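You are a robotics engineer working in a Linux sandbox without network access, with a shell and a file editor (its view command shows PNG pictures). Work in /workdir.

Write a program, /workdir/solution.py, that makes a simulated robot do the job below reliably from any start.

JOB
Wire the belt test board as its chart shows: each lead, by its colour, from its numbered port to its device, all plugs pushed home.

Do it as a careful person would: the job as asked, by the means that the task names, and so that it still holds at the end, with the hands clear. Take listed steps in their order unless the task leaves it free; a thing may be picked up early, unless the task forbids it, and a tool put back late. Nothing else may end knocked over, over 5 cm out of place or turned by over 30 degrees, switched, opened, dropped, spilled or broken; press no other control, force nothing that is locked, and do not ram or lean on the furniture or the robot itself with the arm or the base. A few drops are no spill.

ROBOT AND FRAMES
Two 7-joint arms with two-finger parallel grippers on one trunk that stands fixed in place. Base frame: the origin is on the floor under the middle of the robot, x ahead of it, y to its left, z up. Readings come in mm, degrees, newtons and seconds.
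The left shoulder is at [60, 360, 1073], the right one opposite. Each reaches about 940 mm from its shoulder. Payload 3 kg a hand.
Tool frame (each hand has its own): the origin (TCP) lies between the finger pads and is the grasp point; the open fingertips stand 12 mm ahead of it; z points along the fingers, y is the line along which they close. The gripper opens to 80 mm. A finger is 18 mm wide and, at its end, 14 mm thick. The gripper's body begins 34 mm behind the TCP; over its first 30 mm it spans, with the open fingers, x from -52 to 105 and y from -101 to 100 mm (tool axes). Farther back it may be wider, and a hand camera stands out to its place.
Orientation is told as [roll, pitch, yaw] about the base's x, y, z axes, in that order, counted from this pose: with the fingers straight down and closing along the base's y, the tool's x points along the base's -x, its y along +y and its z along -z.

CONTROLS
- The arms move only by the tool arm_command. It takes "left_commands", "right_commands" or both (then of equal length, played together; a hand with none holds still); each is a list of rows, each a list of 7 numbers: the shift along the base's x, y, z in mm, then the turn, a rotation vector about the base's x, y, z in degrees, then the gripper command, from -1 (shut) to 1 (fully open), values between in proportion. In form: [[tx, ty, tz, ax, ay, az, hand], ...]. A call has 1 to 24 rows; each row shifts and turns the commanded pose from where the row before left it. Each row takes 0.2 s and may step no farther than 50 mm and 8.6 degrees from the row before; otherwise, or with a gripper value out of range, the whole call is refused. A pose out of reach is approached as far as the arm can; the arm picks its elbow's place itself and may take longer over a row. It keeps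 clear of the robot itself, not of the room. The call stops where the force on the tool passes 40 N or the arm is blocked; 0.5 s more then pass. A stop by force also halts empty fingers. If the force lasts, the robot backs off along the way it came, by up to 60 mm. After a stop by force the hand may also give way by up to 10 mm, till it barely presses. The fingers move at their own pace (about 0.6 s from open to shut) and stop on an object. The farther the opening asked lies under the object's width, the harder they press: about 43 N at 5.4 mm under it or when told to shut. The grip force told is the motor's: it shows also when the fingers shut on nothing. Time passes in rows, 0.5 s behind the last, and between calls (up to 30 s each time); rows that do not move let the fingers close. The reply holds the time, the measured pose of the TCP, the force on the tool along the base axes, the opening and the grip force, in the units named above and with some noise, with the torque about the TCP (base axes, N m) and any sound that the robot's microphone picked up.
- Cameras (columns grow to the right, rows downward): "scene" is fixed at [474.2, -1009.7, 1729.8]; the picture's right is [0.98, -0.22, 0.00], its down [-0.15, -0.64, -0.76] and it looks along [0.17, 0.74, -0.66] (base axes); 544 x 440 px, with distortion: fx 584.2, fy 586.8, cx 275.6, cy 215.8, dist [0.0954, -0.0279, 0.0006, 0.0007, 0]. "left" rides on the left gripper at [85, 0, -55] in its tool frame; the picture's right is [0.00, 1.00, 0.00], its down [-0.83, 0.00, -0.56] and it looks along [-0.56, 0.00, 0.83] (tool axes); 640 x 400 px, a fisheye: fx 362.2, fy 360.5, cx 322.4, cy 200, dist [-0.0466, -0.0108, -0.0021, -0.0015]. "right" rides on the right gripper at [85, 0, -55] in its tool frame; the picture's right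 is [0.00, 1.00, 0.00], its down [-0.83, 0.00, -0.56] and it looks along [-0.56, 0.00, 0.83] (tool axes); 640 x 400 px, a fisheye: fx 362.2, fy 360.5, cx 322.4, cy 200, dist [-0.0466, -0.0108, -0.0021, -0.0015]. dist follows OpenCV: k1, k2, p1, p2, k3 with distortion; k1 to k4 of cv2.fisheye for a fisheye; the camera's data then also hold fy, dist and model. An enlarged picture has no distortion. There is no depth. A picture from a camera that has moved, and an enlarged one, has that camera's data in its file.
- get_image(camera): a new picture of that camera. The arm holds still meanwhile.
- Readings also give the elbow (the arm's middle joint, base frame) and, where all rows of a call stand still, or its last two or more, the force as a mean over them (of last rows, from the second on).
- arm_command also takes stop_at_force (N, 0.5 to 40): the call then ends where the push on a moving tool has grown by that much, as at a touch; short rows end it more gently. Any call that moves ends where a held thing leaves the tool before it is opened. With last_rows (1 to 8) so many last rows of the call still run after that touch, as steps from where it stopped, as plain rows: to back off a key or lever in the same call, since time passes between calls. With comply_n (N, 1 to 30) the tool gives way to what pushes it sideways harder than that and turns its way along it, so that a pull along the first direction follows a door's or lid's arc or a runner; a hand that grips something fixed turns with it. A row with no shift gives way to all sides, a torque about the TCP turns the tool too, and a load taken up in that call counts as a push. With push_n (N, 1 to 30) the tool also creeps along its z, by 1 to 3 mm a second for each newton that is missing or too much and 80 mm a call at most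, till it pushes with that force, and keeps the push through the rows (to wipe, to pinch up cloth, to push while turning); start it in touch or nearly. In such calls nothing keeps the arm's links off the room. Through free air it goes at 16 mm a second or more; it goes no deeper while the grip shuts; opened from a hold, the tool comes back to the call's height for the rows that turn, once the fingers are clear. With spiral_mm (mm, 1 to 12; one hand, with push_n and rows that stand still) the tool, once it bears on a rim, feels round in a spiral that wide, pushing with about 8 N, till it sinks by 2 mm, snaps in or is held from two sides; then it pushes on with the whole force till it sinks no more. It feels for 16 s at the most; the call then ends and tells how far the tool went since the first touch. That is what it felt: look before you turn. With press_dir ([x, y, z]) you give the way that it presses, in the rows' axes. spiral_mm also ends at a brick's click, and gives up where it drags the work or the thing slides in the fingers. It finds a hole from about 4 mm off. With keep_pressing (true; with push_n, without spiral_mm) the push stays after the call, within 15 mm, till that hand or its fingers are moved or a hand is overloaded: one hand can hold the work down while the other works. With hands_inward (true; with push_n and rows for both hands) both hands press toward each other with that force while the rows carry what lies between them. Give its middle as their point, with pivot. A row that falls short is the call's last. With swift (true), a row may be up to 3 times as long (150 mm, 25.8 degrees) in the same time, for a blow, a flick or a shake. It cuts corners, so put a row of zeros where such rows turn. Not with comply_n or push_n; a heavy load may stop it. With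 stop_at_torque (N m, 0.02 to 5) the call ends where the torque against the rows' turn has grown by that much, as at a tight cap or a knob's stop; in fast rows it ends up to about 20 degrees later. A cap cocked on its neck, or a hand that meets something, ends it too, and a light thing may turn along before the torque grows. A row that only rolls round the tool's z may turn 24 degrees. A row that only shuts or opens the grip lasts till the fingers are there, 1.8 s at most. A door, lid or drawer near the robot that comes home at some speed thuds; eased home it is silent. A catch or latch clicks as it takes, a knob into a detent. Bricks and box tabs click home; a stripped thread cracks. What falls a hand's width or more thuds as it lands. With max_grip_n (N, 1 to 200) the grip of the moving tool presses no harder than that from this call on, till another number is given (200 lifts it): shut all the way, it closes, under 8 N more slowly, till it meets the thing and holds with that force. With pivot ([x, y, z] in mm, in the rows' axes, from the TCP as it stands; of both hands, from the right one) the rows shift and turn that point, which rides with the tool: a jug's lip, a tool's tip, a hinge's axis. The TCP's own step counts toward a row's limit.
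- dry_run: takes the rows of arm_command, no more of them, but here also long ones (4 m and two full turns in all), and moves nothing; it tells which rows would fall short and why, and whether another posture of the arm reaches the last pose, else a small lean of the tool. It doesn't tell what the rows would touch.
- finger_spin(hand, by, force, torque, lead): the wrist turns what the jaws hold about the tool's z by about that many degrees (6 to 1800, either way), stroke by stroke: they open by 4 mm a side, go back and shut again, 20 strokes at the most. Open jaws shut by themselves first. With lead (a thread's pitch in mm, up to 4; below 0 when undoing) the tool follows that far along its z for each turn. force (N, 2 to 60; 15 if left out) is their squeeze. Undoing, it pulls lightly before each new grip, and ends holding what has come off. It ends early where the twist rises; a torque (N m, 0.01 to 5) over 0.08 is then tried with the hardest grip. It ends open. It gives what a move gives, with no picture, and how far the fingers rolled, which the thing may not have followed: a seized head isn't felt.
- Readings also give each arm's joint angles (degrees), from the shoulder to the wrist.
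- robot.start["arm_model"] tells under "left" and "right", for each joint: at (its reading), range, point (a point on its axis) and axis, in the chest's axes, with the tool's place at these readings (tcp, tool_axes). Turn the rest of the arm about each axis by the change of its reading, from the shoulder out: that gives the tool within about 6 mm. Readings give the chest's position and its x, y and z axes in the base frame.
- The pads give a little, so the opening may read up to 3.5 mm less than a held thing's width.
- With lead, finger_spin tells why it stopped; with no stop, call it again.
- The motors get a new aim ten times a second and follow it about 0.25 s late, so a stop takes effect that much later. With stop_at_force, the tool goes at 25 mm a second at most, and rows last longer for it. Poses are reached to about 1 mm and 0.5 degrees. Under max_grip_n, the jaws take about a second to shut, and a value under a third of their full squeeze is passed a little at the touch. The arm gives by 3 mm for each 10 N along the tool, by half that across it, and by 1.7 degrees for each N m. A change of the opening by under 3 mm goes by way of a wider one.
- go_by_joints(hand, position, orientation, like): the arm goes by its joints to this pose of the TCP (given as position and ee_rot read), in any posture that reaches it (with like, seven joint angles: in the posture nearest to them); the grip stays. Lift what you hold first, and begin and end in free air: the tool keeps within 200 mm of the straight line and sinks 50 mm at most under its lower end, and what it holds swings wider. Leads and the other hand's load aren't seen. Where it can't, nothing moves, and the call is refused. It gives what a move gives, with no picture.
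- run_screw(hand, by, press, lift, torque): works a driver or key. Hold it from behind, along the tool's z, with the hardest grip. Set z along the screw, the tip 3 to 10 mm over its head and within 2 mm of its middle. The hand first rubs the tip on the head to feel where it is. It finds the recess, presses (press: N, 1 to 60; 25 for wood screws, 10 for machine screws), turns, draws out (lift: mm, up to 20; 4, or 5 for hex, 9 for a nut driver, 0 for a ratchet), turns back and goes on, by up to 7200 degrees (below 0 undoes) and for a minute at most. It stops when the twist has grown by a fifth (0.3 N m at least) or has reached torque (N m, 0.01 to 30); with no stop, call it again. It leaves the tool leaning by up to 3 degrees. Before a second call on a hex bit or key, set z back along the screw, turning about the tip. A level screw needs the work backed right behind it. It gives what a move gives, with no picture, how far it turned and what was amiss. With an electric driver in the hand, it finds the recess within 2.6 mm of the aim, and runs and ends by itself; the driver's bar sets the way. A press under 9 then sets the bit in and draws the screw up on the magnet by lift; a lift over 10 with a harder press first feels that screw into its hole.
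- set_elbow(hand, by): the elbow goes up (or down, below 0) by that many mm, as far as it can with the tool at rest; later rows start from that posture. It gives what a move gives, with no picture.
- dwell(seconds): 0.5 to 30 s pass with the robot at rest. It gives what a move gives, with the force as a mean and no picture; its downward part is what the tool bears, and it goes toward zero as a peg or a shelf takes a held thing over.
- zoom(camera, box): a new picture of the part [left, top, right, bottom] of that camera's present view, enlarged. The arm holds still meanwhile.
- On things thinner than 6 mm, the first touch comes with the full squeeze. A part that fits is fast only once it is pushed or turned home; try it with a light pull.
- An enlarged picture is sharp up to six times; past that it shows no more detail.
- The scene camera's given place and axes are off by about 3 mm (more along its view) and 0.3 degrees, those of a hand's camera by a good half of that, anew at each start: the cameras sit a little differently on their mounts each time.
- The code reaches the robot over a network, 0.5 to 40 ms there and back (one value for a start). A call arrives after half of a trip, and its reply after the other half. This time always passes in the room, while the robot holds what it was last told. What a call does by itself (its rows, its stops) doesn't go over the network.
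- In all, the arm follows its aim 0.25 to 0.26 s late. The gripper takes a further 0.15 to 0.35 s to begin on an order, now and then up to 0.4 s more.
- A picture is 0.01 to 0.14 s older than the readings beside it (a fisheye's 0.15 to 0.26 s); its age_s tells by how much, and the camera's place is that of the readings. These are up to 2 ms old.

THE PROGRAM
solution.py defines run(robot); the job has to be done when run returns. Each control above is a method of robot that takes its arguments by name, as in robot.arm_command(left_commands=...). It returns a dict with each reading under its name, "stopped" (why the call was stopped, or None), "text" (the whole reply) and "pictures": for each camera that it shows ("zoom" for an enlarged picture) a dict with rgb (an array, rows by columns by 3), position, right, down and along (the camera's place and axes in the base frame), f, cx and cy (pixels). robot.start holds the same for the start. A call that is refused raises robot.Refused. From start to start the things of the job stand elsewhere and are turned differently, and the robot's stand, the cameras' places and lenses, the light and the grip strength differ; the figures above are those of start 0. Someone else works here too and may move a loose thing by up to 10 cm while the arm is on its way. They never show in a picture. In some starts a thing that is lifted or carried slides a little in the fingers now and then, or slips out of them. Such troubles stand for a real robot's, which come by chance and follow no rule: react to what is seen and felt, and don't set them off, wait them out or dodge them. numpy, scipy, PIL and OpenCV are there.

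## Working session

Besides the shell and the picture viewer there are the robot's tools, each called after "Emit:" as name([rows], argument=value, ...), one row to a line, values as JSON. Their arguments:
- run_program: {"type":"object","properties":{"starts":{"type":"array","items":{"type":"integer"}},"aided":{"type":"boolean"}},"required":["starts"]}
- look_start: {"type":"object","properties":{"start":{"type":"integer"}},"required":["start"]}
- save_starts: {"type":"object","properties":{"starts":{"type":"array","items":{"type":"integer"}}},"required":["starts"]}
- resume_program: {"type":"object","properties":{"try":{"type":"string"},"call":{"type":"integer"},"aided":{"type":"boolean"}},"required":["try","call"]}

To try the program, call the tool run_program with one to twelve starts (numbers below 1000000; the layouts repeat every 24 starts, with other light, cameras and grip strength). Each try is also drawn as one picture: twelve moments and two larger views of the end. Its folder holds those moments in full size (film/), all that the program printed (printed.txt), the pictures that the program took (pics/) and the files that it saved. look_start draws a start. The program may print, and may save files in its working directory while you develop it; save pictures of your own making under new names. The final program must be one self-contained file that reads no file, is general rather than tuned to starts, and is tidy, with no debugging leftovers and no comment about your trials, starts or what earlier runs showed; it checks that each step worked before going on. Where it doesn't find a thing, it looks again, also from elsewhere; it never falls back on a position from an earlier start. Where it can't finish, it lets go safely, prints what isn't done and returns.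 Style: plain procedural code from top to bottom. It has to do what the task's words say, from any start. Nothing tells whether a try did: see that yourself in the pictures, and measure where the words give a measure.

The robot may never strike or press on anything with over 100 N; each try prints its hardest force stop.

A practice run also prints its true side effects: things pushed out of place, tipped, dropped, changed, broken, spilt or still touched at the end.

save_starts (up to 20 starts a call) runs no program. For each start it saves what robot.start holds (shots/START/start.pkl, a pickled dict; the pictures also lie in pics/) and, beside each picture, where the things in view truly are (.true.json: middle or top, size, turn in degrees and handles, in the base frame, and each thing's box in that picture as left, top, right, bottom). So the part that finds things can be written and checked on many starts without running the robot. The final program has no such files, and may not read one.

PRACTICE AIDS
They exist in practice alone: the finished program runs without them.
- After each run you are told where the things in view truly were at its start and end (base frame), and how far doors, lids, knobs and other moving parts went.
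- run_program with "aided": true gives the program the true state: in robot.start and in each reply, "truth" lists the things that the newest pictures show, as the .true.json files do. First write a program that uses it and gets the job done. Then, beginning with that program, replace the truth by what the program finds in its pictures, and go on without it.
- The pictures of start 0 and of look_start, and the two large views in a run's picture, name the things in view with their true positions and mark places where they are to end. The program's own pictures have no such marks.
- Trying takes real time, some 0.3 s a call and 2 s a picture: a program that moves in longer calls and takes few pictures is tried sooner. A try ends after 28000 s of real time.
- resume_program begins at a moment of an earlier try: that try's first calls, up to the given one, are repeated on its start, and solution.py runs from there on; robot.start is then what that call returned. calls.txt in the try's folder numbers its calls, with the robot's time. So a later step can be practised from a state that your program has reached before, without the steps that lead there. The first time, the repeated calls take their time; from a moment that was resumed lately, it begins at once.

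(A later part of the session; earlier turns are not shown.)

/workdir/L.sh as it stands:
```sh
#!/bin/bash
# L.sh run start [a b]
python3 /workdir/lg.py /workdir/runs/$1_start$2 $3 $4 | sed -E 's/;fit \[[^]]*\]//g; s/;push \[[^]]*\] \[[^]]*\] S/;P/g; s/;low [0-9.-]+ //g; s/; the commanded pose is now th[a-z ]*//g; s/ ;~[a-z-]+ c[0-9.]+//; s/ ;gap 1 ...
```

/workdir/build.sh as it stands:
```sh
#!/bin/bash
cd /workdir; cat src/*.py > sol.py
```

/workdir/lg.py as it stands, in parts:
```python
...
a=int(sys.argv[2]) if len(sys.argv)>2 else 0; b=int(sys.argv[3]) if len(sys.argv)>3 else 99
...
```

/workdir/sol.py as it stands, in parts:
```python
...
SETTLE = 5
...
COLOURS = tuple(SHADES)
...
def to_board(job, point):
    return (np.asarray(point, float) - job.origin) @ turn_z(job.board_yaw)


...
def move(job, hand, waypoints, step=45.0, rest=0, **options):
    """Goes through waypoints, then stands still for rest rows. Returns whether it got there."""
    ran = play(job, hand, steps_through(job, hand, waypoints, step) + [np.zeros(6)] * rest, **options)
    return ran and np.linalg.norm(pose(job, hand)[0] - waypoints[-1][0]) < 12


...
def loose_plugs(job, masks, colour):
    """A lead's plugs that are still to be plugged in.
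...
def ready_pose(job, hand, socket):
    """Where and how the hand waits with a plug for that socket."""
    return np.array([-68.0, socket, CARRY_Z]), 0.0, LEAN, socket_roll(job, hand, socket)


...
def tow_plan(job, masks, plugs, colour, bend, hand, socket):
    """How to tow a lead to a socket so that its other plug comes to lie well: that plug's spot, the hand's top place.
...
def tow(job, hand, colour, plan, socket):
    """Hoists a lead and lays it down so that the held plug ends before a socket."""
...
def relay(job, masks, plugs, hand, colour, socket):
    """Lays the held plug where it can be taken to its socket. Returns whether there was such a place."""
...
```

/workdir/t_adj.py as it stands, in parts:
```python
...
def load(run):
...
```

```bash
cd /workdir; W=260 ./L.sh 037 107 | head -40; echo; W=260 ./L.sh 037 100 | head -30; cat ex/straight.py; cat at.py
```

```text
1 t=62 R green>pull - c0.5 yaw 5 s1 w14 b245 at -142,-495 ;gap 3.3 ;ELBOW n53 arm_command [53.0, 366.1, 1398.9] [310.1, -502.3, 1227.4] [481.1, 380.6, 999.0] [0.0, 0.5, 0.2] ;ELBOW n54 arm_command [53.0, 366.1, 1398.9] [310.1, -502.3, 1227.4] [481.1, 380.6, 99
2 t=102 R blue>pull - c0.4 yaw -7 s-1 w14 b235 at -43,-410 ;gap 3.1 ;ELBOW n72 arm_command [49.3, 363.5, 1397.7] [338.5, -515.8, 1151.9] [478.7, 380.3, 1000.6] [-0.1, 0.2, -0.1] ;ELBOW n73 arm_command [49.3, 363.5, 1397.7] [336.3, -524.3, 1140.8] [478.5, 380.7
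3 t=143 R purple>-255 c1.4 yaw -78 s1 w36 at -141,-8 ;TEST after tow purple ;tow 85 0.0 False >-160,-384,-90
4 t=230 R purple>-255 c0.0 yaw -87 s1 w23 at -157,-383 P
5 t=275 R purple>-84 c0.0 yaw 55 s-1 w23 at -104,31 ;unwind right [ -2. 6. 4. 123. -0. 54. 2.] [ -3. 6. 6. 124. -3. 53. -34.] P
6 t=318 L yellow>shift - c3.5 yaw -85 s1 w19 b137 at -54,405 ;unwind left [ 6. 8. 6. 120. -0. 54. 13.] [ 3. 8. 10. 121. -4. 53. -44.] ;gap 3.2 ;shift [-143. 302. 14.] [-93. 437. 14.] 0.2 ;ELBOW n187 arm_command [331.2, 426.0, 1243.1] [51.4, -380.2, 1398.4] [69
7 t=356 L yellow>shift - c3.4 yaw -73 s1 w19 b110 at -77,384 ;unwind left [ 13. 8. -0. 120. 1. 55. 12.] [ 4. 8. 9. 121. -4. 54. -36.] ;gap 3.4 ;shift [-188. 303. 14.] [-173. 413. 14.] 1.0 ;ELBOW n209 arm_command [294.8, 433.9, 1281.4] [47.5, -385.5, 1398.6] [6
8 t=388 L yellow>84 c0.4 yaw -112 s1 w28 at -212,325 ;unwind left [ 6. 9. 7. 119. -0. 55. 13.] [ 2. 8. 11. 120. -6. 53. -62.] ;TEST at once yellow >-172,-48,-90
9 t=448 L yellow>84 c0.0 yaw -89 s1 w23 at -170,-44 ;unwind left [ 18. 9. -6. 120. 2. 54. 11.] [ 6. 9. 7. 121. -4. 53. -47.] P
10 t=493 L yellow>-175 relay c0.0 yaw 49 s-1 w23 at -113,353 >-160,192,90
11 t=528 R yellow>-175 c0.0 yaw 71 s-1 w23 at -162,189 ;unwind right [ 13. 7. -12. 123. 2. 54. 0.] [ 3. 7. -1. 123. -3. 53. -46.] P
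12 t=575 R green>42 c0.0 yaw 93 s-1 w23 at -193,-440 ;unwind right [ 14. 7. -13. 121. 2. 55. 0.] [ 2. 6. 1. 123. -4. 52. -61.] ;TEST after tow green ;tow -308 0.3 False >-172,48,90
13 t=676 L green>335 c0.0 yaw 74 s-1 w23 at -139,46 ;tow -5 0.7 False P
14 t=734 L green>42 c0.0 yaw -89 s1 w23 at -177,-76 ;unwind left [ 25. 9. -13. 120. 3. 55. 10.] [ 6. 8. 7. 120. -4. 53. -47.] ;gap 0.0
15 t=761 L green>42 c0.0 yaw -95 s1 w23 at -171,-32 ;unwind left [ 19. 8. -7. 119. 3. 55. 11.] [ 6. 8. 7. 120. -4. 54. -51.] P
16 t=804 R blue>shift - c1.1 yaw 79 s-1 w14 b56 at -7,-563 ;unwind right [ 4. 6. -2. 122. 0. 54. 2.] [ 1. 6. 1. 123. -3. 53. -51.] ;gap 3.1 ;shift [ -73. -497. 14.] [ -92. -552. 14.] 0.0
17 t=841 R blue>-42 c0.0 yaw 86 s-1 w23 at -88,-509 ;unwind right [ 7. 7. -5. 121. 1. 55. 1.] [ 4. 6. -1. 123. -3. 53. -56.] ;TEST at once blue >-172,0,90
18 t=899 R blue>-42 c0.0 yaw 84 s-1 w23 at -166,-4 ;unwind right [ 13. 7. -12. 123. 2. 54. 1.] [ 3. 6. -0. 124. -3. 52. -54.] P
19 t=944 R blue>210 relay c0.0 yaw -66 s1 w23 at -121,-381 >-136,208,75
20 t=980 L blue>210 c0.0 yaw 81 s-1 w23 at -135,200 P N N N N N ;end 1063.0


1 t=66 R blue>pull - c2.2 yaw 12 s1 w19 b235 at -96,-482 ;gap 3.7 ;ELBOW n48 arm_command [48.8, 359.5, 1400.4] [331.6, -510.4, 1172.4] [478.9, 380.5, 1000.0] [0.1, 0.1, 0.2] ;ELBOW n49 arm_command [48.8, 359.5, 1400.4] [331.6, -510.4, 1172.4] [479.0, 380.3, 10
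2 t=105 R purple>-255 c0.0 yaw -73 s1 w23 at -136,-46 ;TEST after tow purple ;tow 85 0.0 False >-160,0,90
3 t=186 R purple>-84 c0.0 yaw 95 s1 w23 at -164,-4 ;unwind right [ 22. 7. -15. 122. 3. 54. 5.] [ 5. 6. 3. 123. -3. 52. -57.] P ;seated purple -84 1.0 true (3, [771.0, -84.0, 792.0], 90)
4 t=233 R purple>-255 c7.4 yaw -104 s-1 w23 at -143,-447 P
5 t=275 L yellow>shift - c3.5 yaw 25 s1 w26 b38 at -68,238 ;gap 2.9 ;shift [-126. 242. 14.] [-105. 273. 14.] 0.0
6 t=302 L yellow>84 c0.8 yaw -126 s1 w28 at -130,247 ;unwind left [ 8. 7. -1. 122. 0. 54. 7.] [ 4. 5. 4. 125. -5. 50. -77.] ;TEST at once yellow >-172,-48,-90
7 t=364 L yellow>84 c0.0 yaw -92 s1 w23 at -172,-40 ;unwind left [ 19. 7. -12. 122. 2. 54. 6.] [ 8. 6. 0. 123. -4. 52. -54.] P
8 t=410 L yellow>-175 relay c0.0 yaw 42 s-1 w23 at -149,334 >-160,-176,-75
9 t=445 R yellow>-175 c1.4 yaw -87 s1 w36 at -155,-156 P
10 t=487 R green>shift - c2.2 yaw 97 s-1 w14 b56 at -162,-426 ;unwind right [ 6. 7. 1. 122. 0. 54. 7.] [ 4. 6. 4. 123. -4. 52. -58.] ;gap 3.3 ;shift [-207. -372. 14.] [-197. -428. 14.] 1.1
11 t=520 R green>42 c0.0 yaw 109 s-1 w23 at -207,-390 ;unwind right [ 9. 7. -2. 122. 1. 54. 7.] [ 6. 6. 2. 124. -4. 52. -66.] ;TEST after tow green ;tow -298 0.1 False >-172,48,90
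12 t=616 R green>42 c0.0 yaw 85 s-1 w23 at -169,44 ;unwind right [ 4. 7. 4. 122. -0. 54. 7.] [ 2. 7. 7. 123. -4. 53. -49.] ;tow -368 1.3 False P ;seated green 42 1.0 true (12, [771.0, 42.0, 792.0], 90)
13 t=673 R green>335 relay c0.0 yaw -81 s1 w23 at -141,-331 >-160,224,75 ;unwind right [ 6. 27. 31. 97. -14. 62. 42.] [24. 24. 11. 97. -3. 62. 35.]
14 t=712 L green>335 c0.0 yaw 85 s-1 w23 at -159,219 P
15 t=758 R blue>-42 c0.0 yaw 73 s-1 w23 at -219,-336 ;unwind right [ 5. 7. 2. 122. 0. 54. 7.] [ 3. 6. 5. 123. -3. 53. -41.] ;TEST at once blue >-172,96,90
16 t=817 L blue>-42 c0.0 yaw 82 s-1 w23 at -174,96 P
17 t=855 R blue>210 relay c1.4 yaw -90 s1 w36 at -116,-317 >-172,-192,-90
18 t=889 L blue>210 c0.0 yaw -77 s1 w23 at -173,-184 ;unwind left [ 14. 7. -7. 122. 2. 54. 6.] [ 3. 7. 5. 123. -3. 53. -45.] P N N N N N ;end 979.0
# every lead is laid down once while loose at both ends: straight away, or after a tow as if plugging had failed
TESTED = set()
_deliver = deliver
def deliver(job, masks, plugs, grasp):
    hand, plug, socket = grasp.hand, grasp.plug, grasp.errand.socket
    if job.plugged[plug.colour] or plug.colour in TESTED or not grasp.direct:
        if not grasp.direct and not job.plugged[plug.colour]:
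            DEBUG("TEST natural", plug.colour)
        TESTED.add(plug.colour)
        return _deliver(job, masks, plugs, grasp)
    TESTED.add(plug.colour)
    after = len(TESTED) % 2
    DEBUG("TEST after tow" if after else "TEST at once", plug.colour)
    if after:
        tow(job, hand, plug.colour, tow_plan(job, masks, plugs, plug.colour, plug.side, hand, socket), socket)
        move(job, hand, [ready_pose(job, hand, socket)], rest=SETTLE)
    relay(job, masks, plugs, hand, plug.colour, socket)
import sys,glob,re
d=sys.argv[1]; t0,t1=map(float,sys.argv[2:4])
ts=[float(l.split()[1]) for l in open(d+'/calls.txt') if l.split()[3] in('get_image','zoom')]
fs=sorted((f for f in glob.glob(d+'/pics/*.png') if not f.split('/')[-1].startswith('000')),key=lambda f:int(f.split('/')[-1].split('_')[0]))
if len(ts)!=len(fs): print('mismatch',len(ts),len(fs),file=sys.stderr)
print(' '.join(f for t,f in zip(ts,fs) if t0<=t<=t1))
```

```bash
cd /workdir; python3 - <<'EOF'
import cv2,numpy as np
ims=[cv2.imread(f) for f in ('runs/037_start107/plan03.png','runs/037_start107/plan04.png','runs/037_start100/plan02.png','runs/037_start100/plan03.png')]
cv2.imwrite('v/a.png',np.vstack(ims))
EOF
ls runs/037_start107/film runs/037_start100/film; awk '$2>140 && $2<232' runs/037_start107/calls.txt | tr '\n' ';'; grep -n -A14 "plan 3 " runs/037_start107/log.txt | cut -c1-200
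```

```text
runs/037_start100/film:
00_0s.png
01_28s.png
02_84s.png
03_112s.png
04_181s.png
05_225s.png
06_312s.png
07_401s.png
08_558s.png
09_695s.png
10_903s.png
11_979s.png

runs/037_start107/film:
00_0s.png
01_42s.png
02_82s.png
03_127s.png
04_182s.png
05_266s.png
06_328s.png
07_458s.png
08_649s.png
09_853s.png
10_948s.png
11_1063s.png
80 140.7 s arm_command;81 140.7 s get_image;82 142.6 s arm_command;83 142.7 s get_image;84 149.7 s arm_command;85 153.1 s arm_command;86 153.1 s get_image;87 154.7 s arm_command;88 156.0 s arm_command;89 156.7 s arm_command;90 157.4 s arm_command;91 158.1 s arm_command;92 158.9 s arm_command;93 161.6 s arm_command;94 162.7 s arm_command;95 165.9 s arm_command;96 170.8 s arm_command;97 176.1 s arm_command;98 178.0 s arm_command;99 179.8 s arm_command;100 182.4 s arm_command;101 198.1 s arm_command;102 203.8 s arm_command;103 209.1 s arm_command;104 214.2 s arm_command;105 215.3 s arm_command;106 216.3 s arm_command;107 218.8 s arm_command;108 220.1 s arm_command;109 221.8 s arm_command;110 225.3 s arm_command;111 225.3 s get_image;112 227.7 s arm_command;113 227.7 s get_image;114 229.7 s arm_command;115 229.7 s get_image;24:plan 3 t=143 real 383 n83 R purple>-255 direct c1.4 yaw -78 s1 w36 b8 at -141,-8
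25-closer 3 t=153 real 397 n86 R purple>-255 direct c1.4 yaw -78 s1 w36 b8 at -142,-11
26-lowered 2.0 False 14.4
27-shut 13.9 42.5 [-144.2  -11.5   16.4]
28-TEST after tow purple
29-tow 85 0.0 False
30-carry True None 13.9 [ 0.5  0.9 -0.7]
31-carry True None 13.9 [0.3 0.6 0.2]
32-carry True None 13.9 [-0.7  1.  -0.8]
33-spot (array([-160., -384.,   14.]), np.float64(-90.0))
34-carry True None 13.9 [-0.7  0.2 -1.1]
35-carry True None 13.9 [ 0.1 -0.4 -0.9]
36-carry True None 13.9 [-0.6  0.   0. ]
37-carry True None 13.9 [-0.3  0.4  0.5]
38-leads {'y': 2.7, 'g': 30.9, 'b': 3.3, 'p': -12.5}
```

View /workdir/v/a.png

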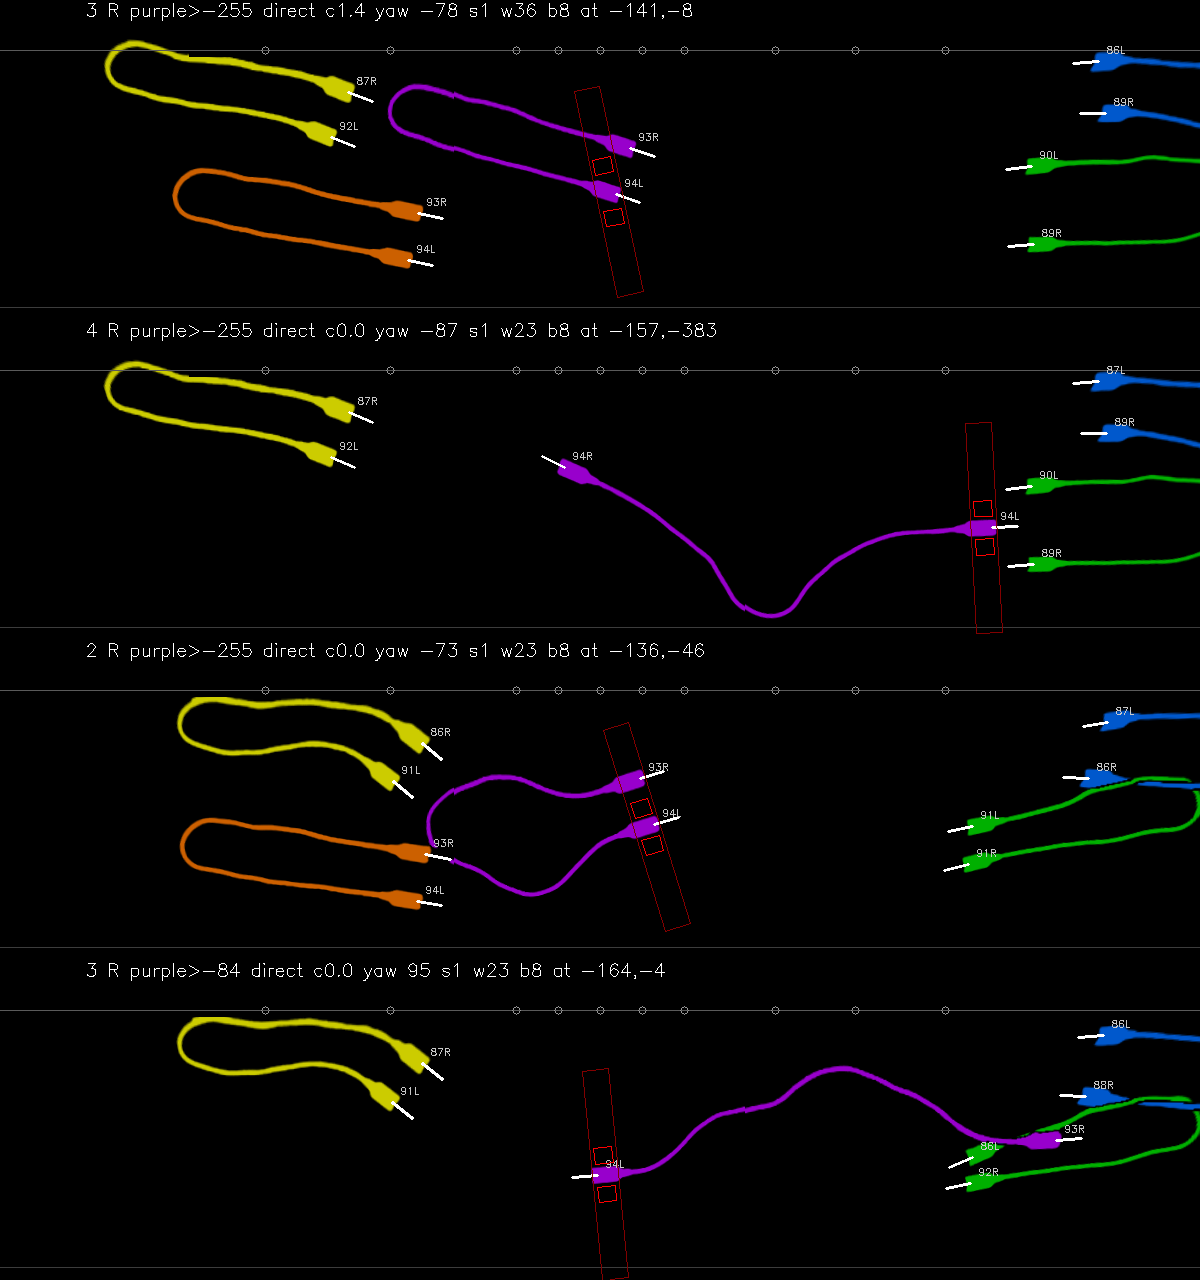

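```bash
cd /workdir; for r in 034 035; do for s in 107 100; do echo "== $r $s"; W=150 ./L.sh $r $s | grep -v "^$" | head -5; done; done; cat exp.sh; ls ex; diff <(sed -n '/^def hoist/,/^def release/p' src_v8/f_handle.py) <(sed -n '/^def hoist/,/^def release/p' src/f_handle.py) | head -80; sed -n '/^def tow/,/^def release/p' src_v8/f_handle.py
```

```text
== 034 107
1 t=63 R green>pull - c0.4 yaw 6 s1 w14 b245 at -143,-495 ;gap 3.3 ;ELBOW n47 arm_command [52.7, 362.6, 1398.6] [300.3, -503.6, 1236.9] [480.9, 380.4,
2 t=98 R blue>pull - c0.5 yaw -1 s-1 w20 b235 at -41,-414 ;gap 3.1 ;ELBOW n69 arm_command [50.4, 364.4, 1399.9] [335.5, -515.4, 1149.5] [479.9, 382.6,
3 t=140 R purple>-255 c1.4 yaw -78 s1 w36 at -142,-8 ;tow 85 0.0 False P
4 t=196 R purple>-84 c0.0 yaw 87 s-1 w23 at -189,95 ;unwind right [ 13. 7. -11. 122. 2. 54. 1.] [ 3. 6. -0. 123. -3. 52. -56.] P
5 t=244 L orange>0 c0.0 yaw -101 s1 w23 at -207,201 ;unwind left [ 6. 8. 7. 120. -1. 55. 13.] [ 3. 8. 11. 122. -5. 53. -54.] ;tow 340 0.0 False P ;unw
== 034 100
1 t=60 R blue>pull - c2.5 yaw -7 s1 w26 b235 at -99,-482 ;gap 3.8 ;ELBOW n47 arm_command [50.6, 359.0, 1399.0] [324.8, -518.0, 1171.5] [478.9, 380.6, 
2 t=99 R purple>-255 c0.0 yaw -71 s1 w23 at -135,-46 ;tow 85 0.0 False P
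3 t=152 R purple>-84 c0.0 yaw 85 s-1 w23 at -135,84 ;unwind right [ 7. 7. -0. 122. 0. 54. 7.] [ 5. 7. 3. 123. -4. 52. -50.] P
4 t=199 L orange>shift - c1.5 yaw -104 s-1 w14 b56 at -171,233 ;unwind left [ 1. 7. 6. 122. -0. 54. 7.] [ -1. 6. 9. 123. -5. 52. -62.] ;gap 3.1 ;shift
5 t=231 L orange>0 c0.0 yaw -101 s1 w23 at -209,194 ;unwind left [ 18. 7. -12. 122. 2. 55. 6.] [ 6. 6. 2. 124. -4. 52. -61.] ;tow 340 0.0 False P
== 035 107
1 t=62 R green>pull - c0.5 yaw 4 s1 w14 b245 at -143,-495 ;gap 3.2 ;ELBOW n53 arm_command [55.0, 361.0, 1399.9] [308.5, -505.1, 1228.5] [482.1, 379.8,
2 t=105 R blue>pull - c0.4 yaw -7 s-1 w14 b235 at -43,-410 ;gap 2.9 ;ELBOW n71 arm_command [48.0, 360.3, 1398.5] [333.4, -515.7, 1150.8] [479.3, 380.0
3 t=144 R purple>-255 c1.4 yaw -77 s1 w36 at -141,-7 ;TEST after tow purple ;tow 85 0.0 False >-160,-304,-90
4 t=234 R purple>-255 c0.0 yaw -84 s1 w23 at -152,-299 P
5 t=277 R purple>-84 c0.0 yaw 77 s-1 w23 at -150,104 ;unwind right [ -6. 6. 8. 123. -1. 54. 3.] [ 0. 6. 2. 124. -3. 52. -50.] P
== 035 100
1 t=65 R blue>pull - c2.5 yaw -8 s1 w26 b235 at -100,-483 ;gap 3.5 ;ELBOW n47 arm_command [50.9, 358.5, 1397.2] [326.6, -521.0, 1169.5] [478.8, 381.4,
2 t=104 R purple>-255 c0.0 yaw -71 s1 w23 at -135,-46 ;TEST after tow purple ;tow 85 0.0 False >-160,0,90
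3 t=184 R purple>-84 c0.0 yaw 92 s1 w23 at -160,-2 ;unwind right [ 31. 8. -24. 122. 4. 54. 4.] [ 5. 6. 3. 123. -4. 52. -54.] P
4 t=230 R purple>-255 c4.2 yaw -85 s-1 w23 at -177,-438 P
5 t=272 L yellow>shift - c3.3 yaw 27 s1 w26 b38 at -67,238 ;gap 2.9 ;shift [-126. 243. 14.] [-104. 271. 14.] 0.0
#!/bin/bash
# exp.sh file.py : solution.py = sol.py + experiment
cd /workdir; ./build.sh; (echo "import sys; sys.path.insert(0,'/workdir')"; cat sol.py; echo; cat $1; cat <<EOF

import dbg
_run0 = run
def run(robot): return _run0(dbg.Spy(robot))
EOF
) > solution.py
elbow.py
lift.py
lift2.py
outside.py
straight.py
touch.py
tow1.py
0a1,49
> def hoist_outside(job, hand, top, outside):
>     """Lifts a lead in the open before the bench and brings it in over the edge, to a top place."""
>     DEBUG("outside", outside.round(), pose(job, hand)[0].round())
>     if not haul(job, hand, [(outside, 0.0, LEAN)], step=16.0, stop_at_force=SNAG_FORCE):
>         return False
>     take_posture(job, hand, 0.0)
>     inside = np.array([REST_X, outside[1], TOW_Z + 40])
>     return (haul(job, hand, [(at_height(outside, TOW_Z + 45), 0.0, TOW_LEAN)], step=16.0, stop_at_force=SNAG_FORCE)
>             and haul(job, hand, [(inside, 0.0, TOW_LEAN), (top, 0.0, TOW_LEAN)], step=12.0, rest=6))
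> 
> 
> def hoist(job, hand, top, risks):
>     """Lifts a lead by the held plug to a top place, where its far plug just touches the bench.
> 
>     A lead that hangs over an edge, or catches as it rises, goes round by the outside."""
>     now, (yaw, _, _) = pose(job, hand)
>     ways = [at_height(now - back * heading(yaw), HALF_LEAD) for back in (90, 45, 0)]
>     ways = [np.array([np.clip(way[0], -170, -110), *way[1:]]) for way in ways]
>     way = next((way for way in ways if within_reach(job, hand, way, 0.6 * yaw, 2 * LEAN)), ways[-1])
>     rise = [(at_height(now, max(now[2], 60)), yaw, LEAN)] + [(way, 0.6 * yaw, 2 * LEAN)] * (not risks.overhanging)
>     guard = {"stop_at_force": SNAG_FORCE} if risks.may_snag else {}
>     lifted = (haul(job, hand, rise, step=20.0) and not risks.overhanging
>               and haul(job, hand, [(top, 0.0, TOW_LEAN)], step=16.0, rest=4, **guard))
>     lifted = lifted or holds_plug(job, hand) and hoist_outside(job, hand, top, risks.outside)
>     if lifted and is_twisted(job, hand):
>         job.reading = job.robot.set_elbow(hand=hand, by=200)
>     return lifted
> 
> 
> def tow(job, hand, colour, plan, socket):
>     """Hoists a lead and lays it down so that the held plug ends before a socket."""
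>     job.laid.append((colour, plan.spot))
>     DEBUG("tow", round(plan.spot[1]), round(plan.cost, 1), plan.risks.overhanging)
>     x, span = plan.top[0] + 15, plan.top[1] - socket
>     fall = [(np.array([x, socket + 0.89 * span, TOW_Z - 40]), 0.0, TOW_LEAN),
>             (np.array([x, socket + 0.23 * span, TOW_Z - 12 - 0.6 * abs(span)]), 0.0, (TOW_LEAN + LEAN) / 2),
>             ready_pose(job, hand, socket)]
>     return hoist(job, hand, plan.top, plan.risks) and haul(job, hand, fall, step=20.0)
> 
> 
> def lay_straight(job, hand, risks, spot, yaw):
>     """Hoists a lead, feeling for snags, and lays it down taut along the bench till the held plug is over a spot."""
>     top, risks.may_snag = taut_top(spot, yaw), True
>     fall = [(at_height(top + share * (spot - top), z), turned * yaw, TOW_LEAN + turned * (LEAN - TOW_LEAN))
>             for share, z, turned in ((0.42, 0.91 * TOW_Z, 0.45), (0.77, 0.64 * TOW_Z, 0.85), (1.0, CARRY_Z, 1.0))]
>     return hoist(job, hand, top, risks) and haul(job, hand, fall, step=16.0)
> 
> 
> def release(job, hand):
def tow(job, hand, colour, plan, socket):
    """Lifts a lead by the held plug till its far plug just touches the bench, and lays it down toward a socket.

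    A lead that hangs over an edge, or catches as it rises, is lifted in the open before the bench."""
    now, (yaw, _, _) = pose(job, hand)
    job.laid.append((colour, plan.spot))
    DEBUG("tow", round(plan.spot[1]), round(plan.cost, 1), plan.overhanging)
    ways = [at_height(now - back * heading(yaw), HALF_LEAD) for back in (90, 45, 0)]
    ways = [np.array([np.clip(way[0], -170, -110), *way[1:]]) for way in ways]
    way = next((way for way in ways if within_reach(job, hand, way, 0.6 * yaw, 2 * LEAN)), ways[-1])
    top = (plan.top, 0.0, TOW_LEAN)
    rise = [(at_height(now, max(now[2], 60)), yaw, LEAN)] + [(way, 0.6 * yaw, 2 * LEAN)] * (not plan.overhanging)
    guard = {"stop_at_force": SNAG_FORCE} if plan.may_snag else {}
    lifted = (haul(job, hand, rise, step=20.0) and not plan.overhanging
              and haul(job, hand, [top], step=16.0, rest=4, **guard))
    if not lifted and holds_plug(job, hand):
        DEBUG("outside", plan.outside.round(), pose(job, hand)[0].round())
        around = [(plan.outside, 0.0, LEAN), (at_height(plan.outside, TOW_Z + 45), 0.0, TOW_LEAN)]
        lifted = (haul(job, hand, around, step=16.0, stop_at_force=SNAG_FORCE)
                  and haul(job, hand, [top], step=12.0, rest=6))
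    if not lifted:
        return False
    if is_twisted(job, hand):
        job.reading = job.robot.set_elbow(hand=hand, by=200)
    x, span = plan.top[0] + 15, plan.top[1] - socket
    fall = [(np.array([x, socket + 0.89 * span, TOW_Z - 40]), 0.0, TOW_LEAN),
            (np.array([x, socket + 0.23 * span, TOW_Z - 12 - 0.6 * abs(span)]), 0.0, (TOW_LEAN + LEAN) / 2),
            ready_pose(job, hand, socket)]
    return haul(job, hand, fall, step=20.0)


def release(job, hand):
```

```bash
cd /workdir; cat > ex/replay.py <<'EOF'
def run(robot):
    job, masks = dbg.load('/workdir/runs/037_start107/closer03.pkl')
    job.robot = robot; job.reading = robot.start; job.grip['right'] = -1.0
    plugs = [p for c in COLOURS for p in loose_plugs(job, masks, c)]
    class Watch:
        Refused = robot.Refused
        def __getattr__(s, name):
            def g(**kw):
                out = getattr(robot, name)(**kw)
                t = robot.get_image(camera='scene')['truth']
                t = t.get('things', t) if isinstance(t, dict) else t
                if isinstance(t, dict): t = [x for v in t.values() for x in (v.get('things', []) if isinstance(v, dict) else v)]
                print(name, out['t'], np.round(to_board(job, out['right_position'])), [l for l in out['text'].split('\n') if 'thud' in l],
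                      [(x['name'][:1], to_board(job, x['centre']).round().tolist()) for x in t if 'plug' in x['name'] and x['name'][:3] in ('ora', 'pur')])
                return out
            return g
    job.robot = Watch()
    tow(job, 'right', 'purple', tow_plan(job, masks, plugs, 'purple', 1, 'right', -255.0), -255.0)
    move(job, 'right', [ready_pose(job, 'right', -255.0)], rest=SETTLE)
    relay(job, masks, plugs, 'right', 'purple', -255.0)
EOF
./exp.sh ex/replay.py
```

```text
(no output)
```

Emit:
resume_program(try="037_start107", call=94, aided=true)

```text
start 107: the program ran to its end; ended at 228 s after 30 calls; force stops 0; side effects: none; picture: runs/038_start107/film.png
truly, at the start (base frame, mm): yellow lead middle [756.0, 345.0, 743.0]; yellow plug middle [696.0, 218.0, 747.0], turned -22.0 degrees; yellow plug middle [741.0, 200.0, 747.0], turned 158.0 degrees; green lead middle [628.0, -450.0, 743.0]; green plug middle [582.0, -314.0, 747.0], turned 32.0 degrees; green plug middle [629.0, -307.0, 747.0], turned 10.0 degrees; orange lead middle [627.0, 277.0, 743.0]; orange plug middle [575.0, 144.0, 747.0], turned -11.0 degrees; orange plug middle [621.0, 134.0, 747.0], turned 168.0 degrees; blue lead middle [744.0, -366.0, 743.0]; blue plug middle [701.0, -231.0, 747.0], turned -170.0 degrees; blue plug middle [748.0, -222.0, 747.0], turned -170.0 degrees; purple lead middle [705.0, 62.0, 743.0]; purple plug middle [639.0, -66.0, 747.0], turned -17.0 degrees; purple plug middle [685.0, -80.0, 747.0], turned 162.0 degrees
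truly, at the end (base frame, mm): yellow lead middle [756.0, 345.0, 743.0]; yellow plug middle [696.0, 218.0, 747.0], turned -22.0 degrees; yellow plug middle [741.0, 200.0, 747.0], turned 158.0 degrees; green lead middle [637.0, -619.0, 743.0]; green plug middle [590.0, -480.0, 748.0], turned 5.0 degrees; green plug middle [667.0, -477.0, 748.0], turned -178.0 degrees; orange lead middle [631.0, 272.0, 743.0]; orange plug middle [575.0, 144.0, 748.0], turned 121.0 degrees; orange plug middle [628.0, 125.0, 747.0], turned 170.0 degrees; blue lead middle [752.0, -680.0, 743.0]; blue plug middle [754.0, -538.0, 747.0], turned 175.0 degrees; blue plug middle [771.0, -542.0, 747.0], turned -176.0 degrees; purple lead middle [586.0, -221.0, 743.0]; purple plug middle [628.0, -441.0, 748.0], turned 3.0 degrees; purple plug middle [652.0, -8.0, 748.0], turned 157.0 degrees
arm_command 171.4 [-164.   76.  234.] [] [('o', [-209.0, 193.0, 8.0]), ('o', [-163.0, 183.0, 9.0]), ('p', [-158.0, 70.0, 228.0]), ('p', [-105.0, -46.0, 9.0])]
arm_command 176.4 [-94. 141. 496.] [] [('o', [-209.0, 193.0, 8.0]), ('o', [-157.0, 174.0, 9.0]), ('p', [-85.0, 141.0, 492.0]), ('p', [-173.0, 175.0, 27.0])]
arm_command 181.8 [ -78. -191.  197.] [] [('o', [-209.0, 193.0, 9.0]), ('o', [-156.0, 174.0, 8.0]), ('p', [-71.0, -192.0, 191.0]), ('p', [-170.0, 128.0, 9.0])]
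arm_command 183.7 [ -68. -252.   88.] [] [('o', [-209.0, 193.0, 9.0]), ('o', [-156.0, 174.0, 8.0]), ('p', [-63.0, -252.0, 80.0]), ('p', [-244.0, 115.0, 9.0])]
arm_command 185.5 [ -68. -256.   88.] [] [('o', [-209.0, 193.0, 9.0]), ('o', [-156.0, 174.0, 8.0]), ('p', [-63.0, -256.0, 81.0]), ('p', [-217.0, -330.0, -254.0])]
arm_command 188.1 [-157. -255.  236.] [] [('o', [-209.0, 193.0, 9.0]), ('o', [-156.0, 174.0, 8.0]), ('p', [-150.0, -256.0, 230.0]), ('p', [-273.0, -245.0, -222.0])]
arm_command 203.8 [-58.  48. 436.] [] [('o', [-209.0, 193.0, 9.0]), ('o', [-156.0, 174.0, 8.0]), ('p', [-49.0, 48.0, 432.0]), ('p', [-264.0, 19.0, -9.0])]
arm_command 209.6 [-31. 134. 495.] [] [('o', [-209.0, 193.0, 9.0]), ('o', [-156.0, 174.0, 8.0]), ('p', [-21.0, 134.0, 492.0]), ('p', [-139.0, 120.0, 27.0])]
arm_command 214.9 [-114. -190.  371.] [] [('o', [-209.0, 193.0, 9.0]), ('o', [-156.0, 174.0, 8.0]), ('p', [-111.0, -196.0, 364.0]), ('p', [-139.0, 84.0, 15.0])]
arm_command 220.1 [-161. -381.   87.] [] [('o', [-209.0, 193.0, 9.0]), ('o', [-156.0, 174.0, 8.0]), ('p', [-161.0, -387.0, 80.0]), ('p', [-129.0, 38.0, 9.0])]
arm_command 221.2 [-160. -385.   33.] [] [('o', [-209.0, 193.0, 9.0]), ('o', [-156.0, 174.0, 8.0]), ('p', [-160.0, -391.0, 26.0]), ('p', [-131.0, 40.0, 9.0])]
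arm_command 222.2 [-160. -386.   33.] [] [('o', [-209.0, 193.0, 9.0]), ('o', [-156.0, 174.0, 8.0]), ('p', [-160.0, -392.0, 26.0]), ('p', [-132.0, 41.0, 9.0])]
arm_command 224.7 [-159. -385.   18.] [] [('o', [-209.0, 193.0, 9.0]), ('o', [-156.0, 174.0, 8.0]), ('p', [-160.0, -392.0, 11.0]), ('p', [-132.0, 41.0, 9.0])]
arm_command 226.1 [-159. -385.   18.] [] [('o', [-209.0, 193.0, 9.0]), ('o', [-156.0, 174.0, 8.0]), ('p', [-157.0, -392.0, 9.0]), ('p', [-132.0, 41.0, 9.0])]
arm_command 227.8 [-160. -384.  117.] [] [('o', [-209.0, 193.0, 9.0]), ('o', [-156.0, 174.0, 8.0]), ('p', [-157.0, -392.0, 9.0]), ('p', [-132.0, 41.0, 9.0])]
```

```bash
cd /workdir; W=200 ./L.sh 037 117 | head -6; W=160 ./L.sh 034 117 | head -5;  W=160 ./L.sh 035 117 | head -5; python3 - <<'EOF'
import cv2,numpy as np
fs=['runs/037_start117/plan01.png','runs/037_start117/plan02.png','runs/037_start117/plan03.png','runs/037_start117/plan04.png','runs/034_start117/plan02.png','runs/034_start117/plan03.png','runs/035_start117/plan02.png','runs/035_start117/plan03.png']
ims=[cv2.imread(f)[:,500:] for f in fs]
cv2.imwrite('v/a.png',np.hstack([np.vstack(ims[:4]),np.vstack(ims[4:])]))
EOF
```

```text
 ;ELBOW arm_command [274.4, 427.8, 1308.5] [51.5, -364.3, 1399.1] [682.1, 329.6, 856.8] [-0.3, -15.2, -14.4]
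1 t=62 R blue>pull - c0.2 yaw -22 s-1 w14 b235 at -155,-423 ;gap 3.4 ;ELBOW n50 arm_command [49.3, 347.6, 1400.7] [326.2, -522.8, 1167.2] [480.1, 379.1, 999.1] [0.0, -0.2, 0.0] ;ELBOW n51 arm_command 
2 t=104 R green>pull - c4.2 yaw -81 s-1 w14 b185 at -78,-471 ;low 4.9
3 t=131 R green>pull - c4.1 yaw 84 s1 w14 b185 at -28,-469 ;unwind right [ 0. 7. 7. 122. -1. 54. 7.] [ -2. 6. 10. 123. -4. 52. -48.] ;gap 3.1
4 t=174 R purple>-255 c0.0 yaw -77 s1 w23 at -132,-44 ;TEST after tow purple ;tow 85 0.1 False >-160,-432,-90
5 t=256 R purple>-84 c0.4 yaw 50 s-1 w28 at -98,-26 ;unwind right [ 10. 7. -3. 122. 1. 54. 6.] [ 2. 7. 6. 122. -3. 54. -26.] P
 ;ELBOW arm_command [274.7, 426.7, 1309.8] [52.1, -363.7, 1400.8] [682.2, 329.8, 856.3] [-0.5, -15.3, -14.5]
1 t=65 R blue>pull - c0.1 yaw -19 s-1 w14 b235 at -151,-424 ;gap 2.9 ;ELBOW n49 arm_command [49.7, 348.8, 1399.0] [324.5, -527.6, 1173.4] [480.7, 379.0, 999.0] 
2 t=102 R green>pull - c4.3 yaw -84 s-1 w14 b185 at -80,-472 ;low 5.6
3 t=130 R green>pull - c4.9 yaw 88 s1 w14 b185 at -33,-471 ;unwind right [ 1. 7. 7. 122. -1. 54. 8.] [ -2. 6. 10. 123. -4. 52. -51.] ;gap 3.0
4 t=170 R purple>-255 c0.0 yaw -77 s1 w23 at -132,-43 ;tow 85 0.1 False P N N ;anew purple ;tow 45 1.7 False  0.99 ;P True
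 ;ELBOW arm_command [275.4, 427.8, 1308.5] [49.9, -364.3, 1401.8] [682.1, 330.1, 856.6] [-0.3, -15.1, -14.6]
1 t=65 R blue>pull - c0.0 yaw -17 s-1 w14 b235 at -150,-425 ;gap 3.1 ;ELBOW n48 arm_command [52.5, 350.2, 1401.7] [323.7, -521.2, 1166.5] [481.1, 379.9, 999.3] 
2 t=106 R green>pull - c4.4 yaw -77 s-1 w14 b175 at -77,-461 ;low 6.3
3 t=132 R green>pull - c4.3 yaw 88 s1 w14 b185 at -26,-466 ;unwind right [ 1. 6. 7. 123. -1. 53. 8.] [ -2. 6. 10. 124. -4. 52. -52.] ;gap 3.5
4 t=172 R purple>-255 c0.0 yaw -77 s1 w23 at -133,-43 ;TEST after tow purple ;tow 85 0.1 False >-160,-352,-90
```

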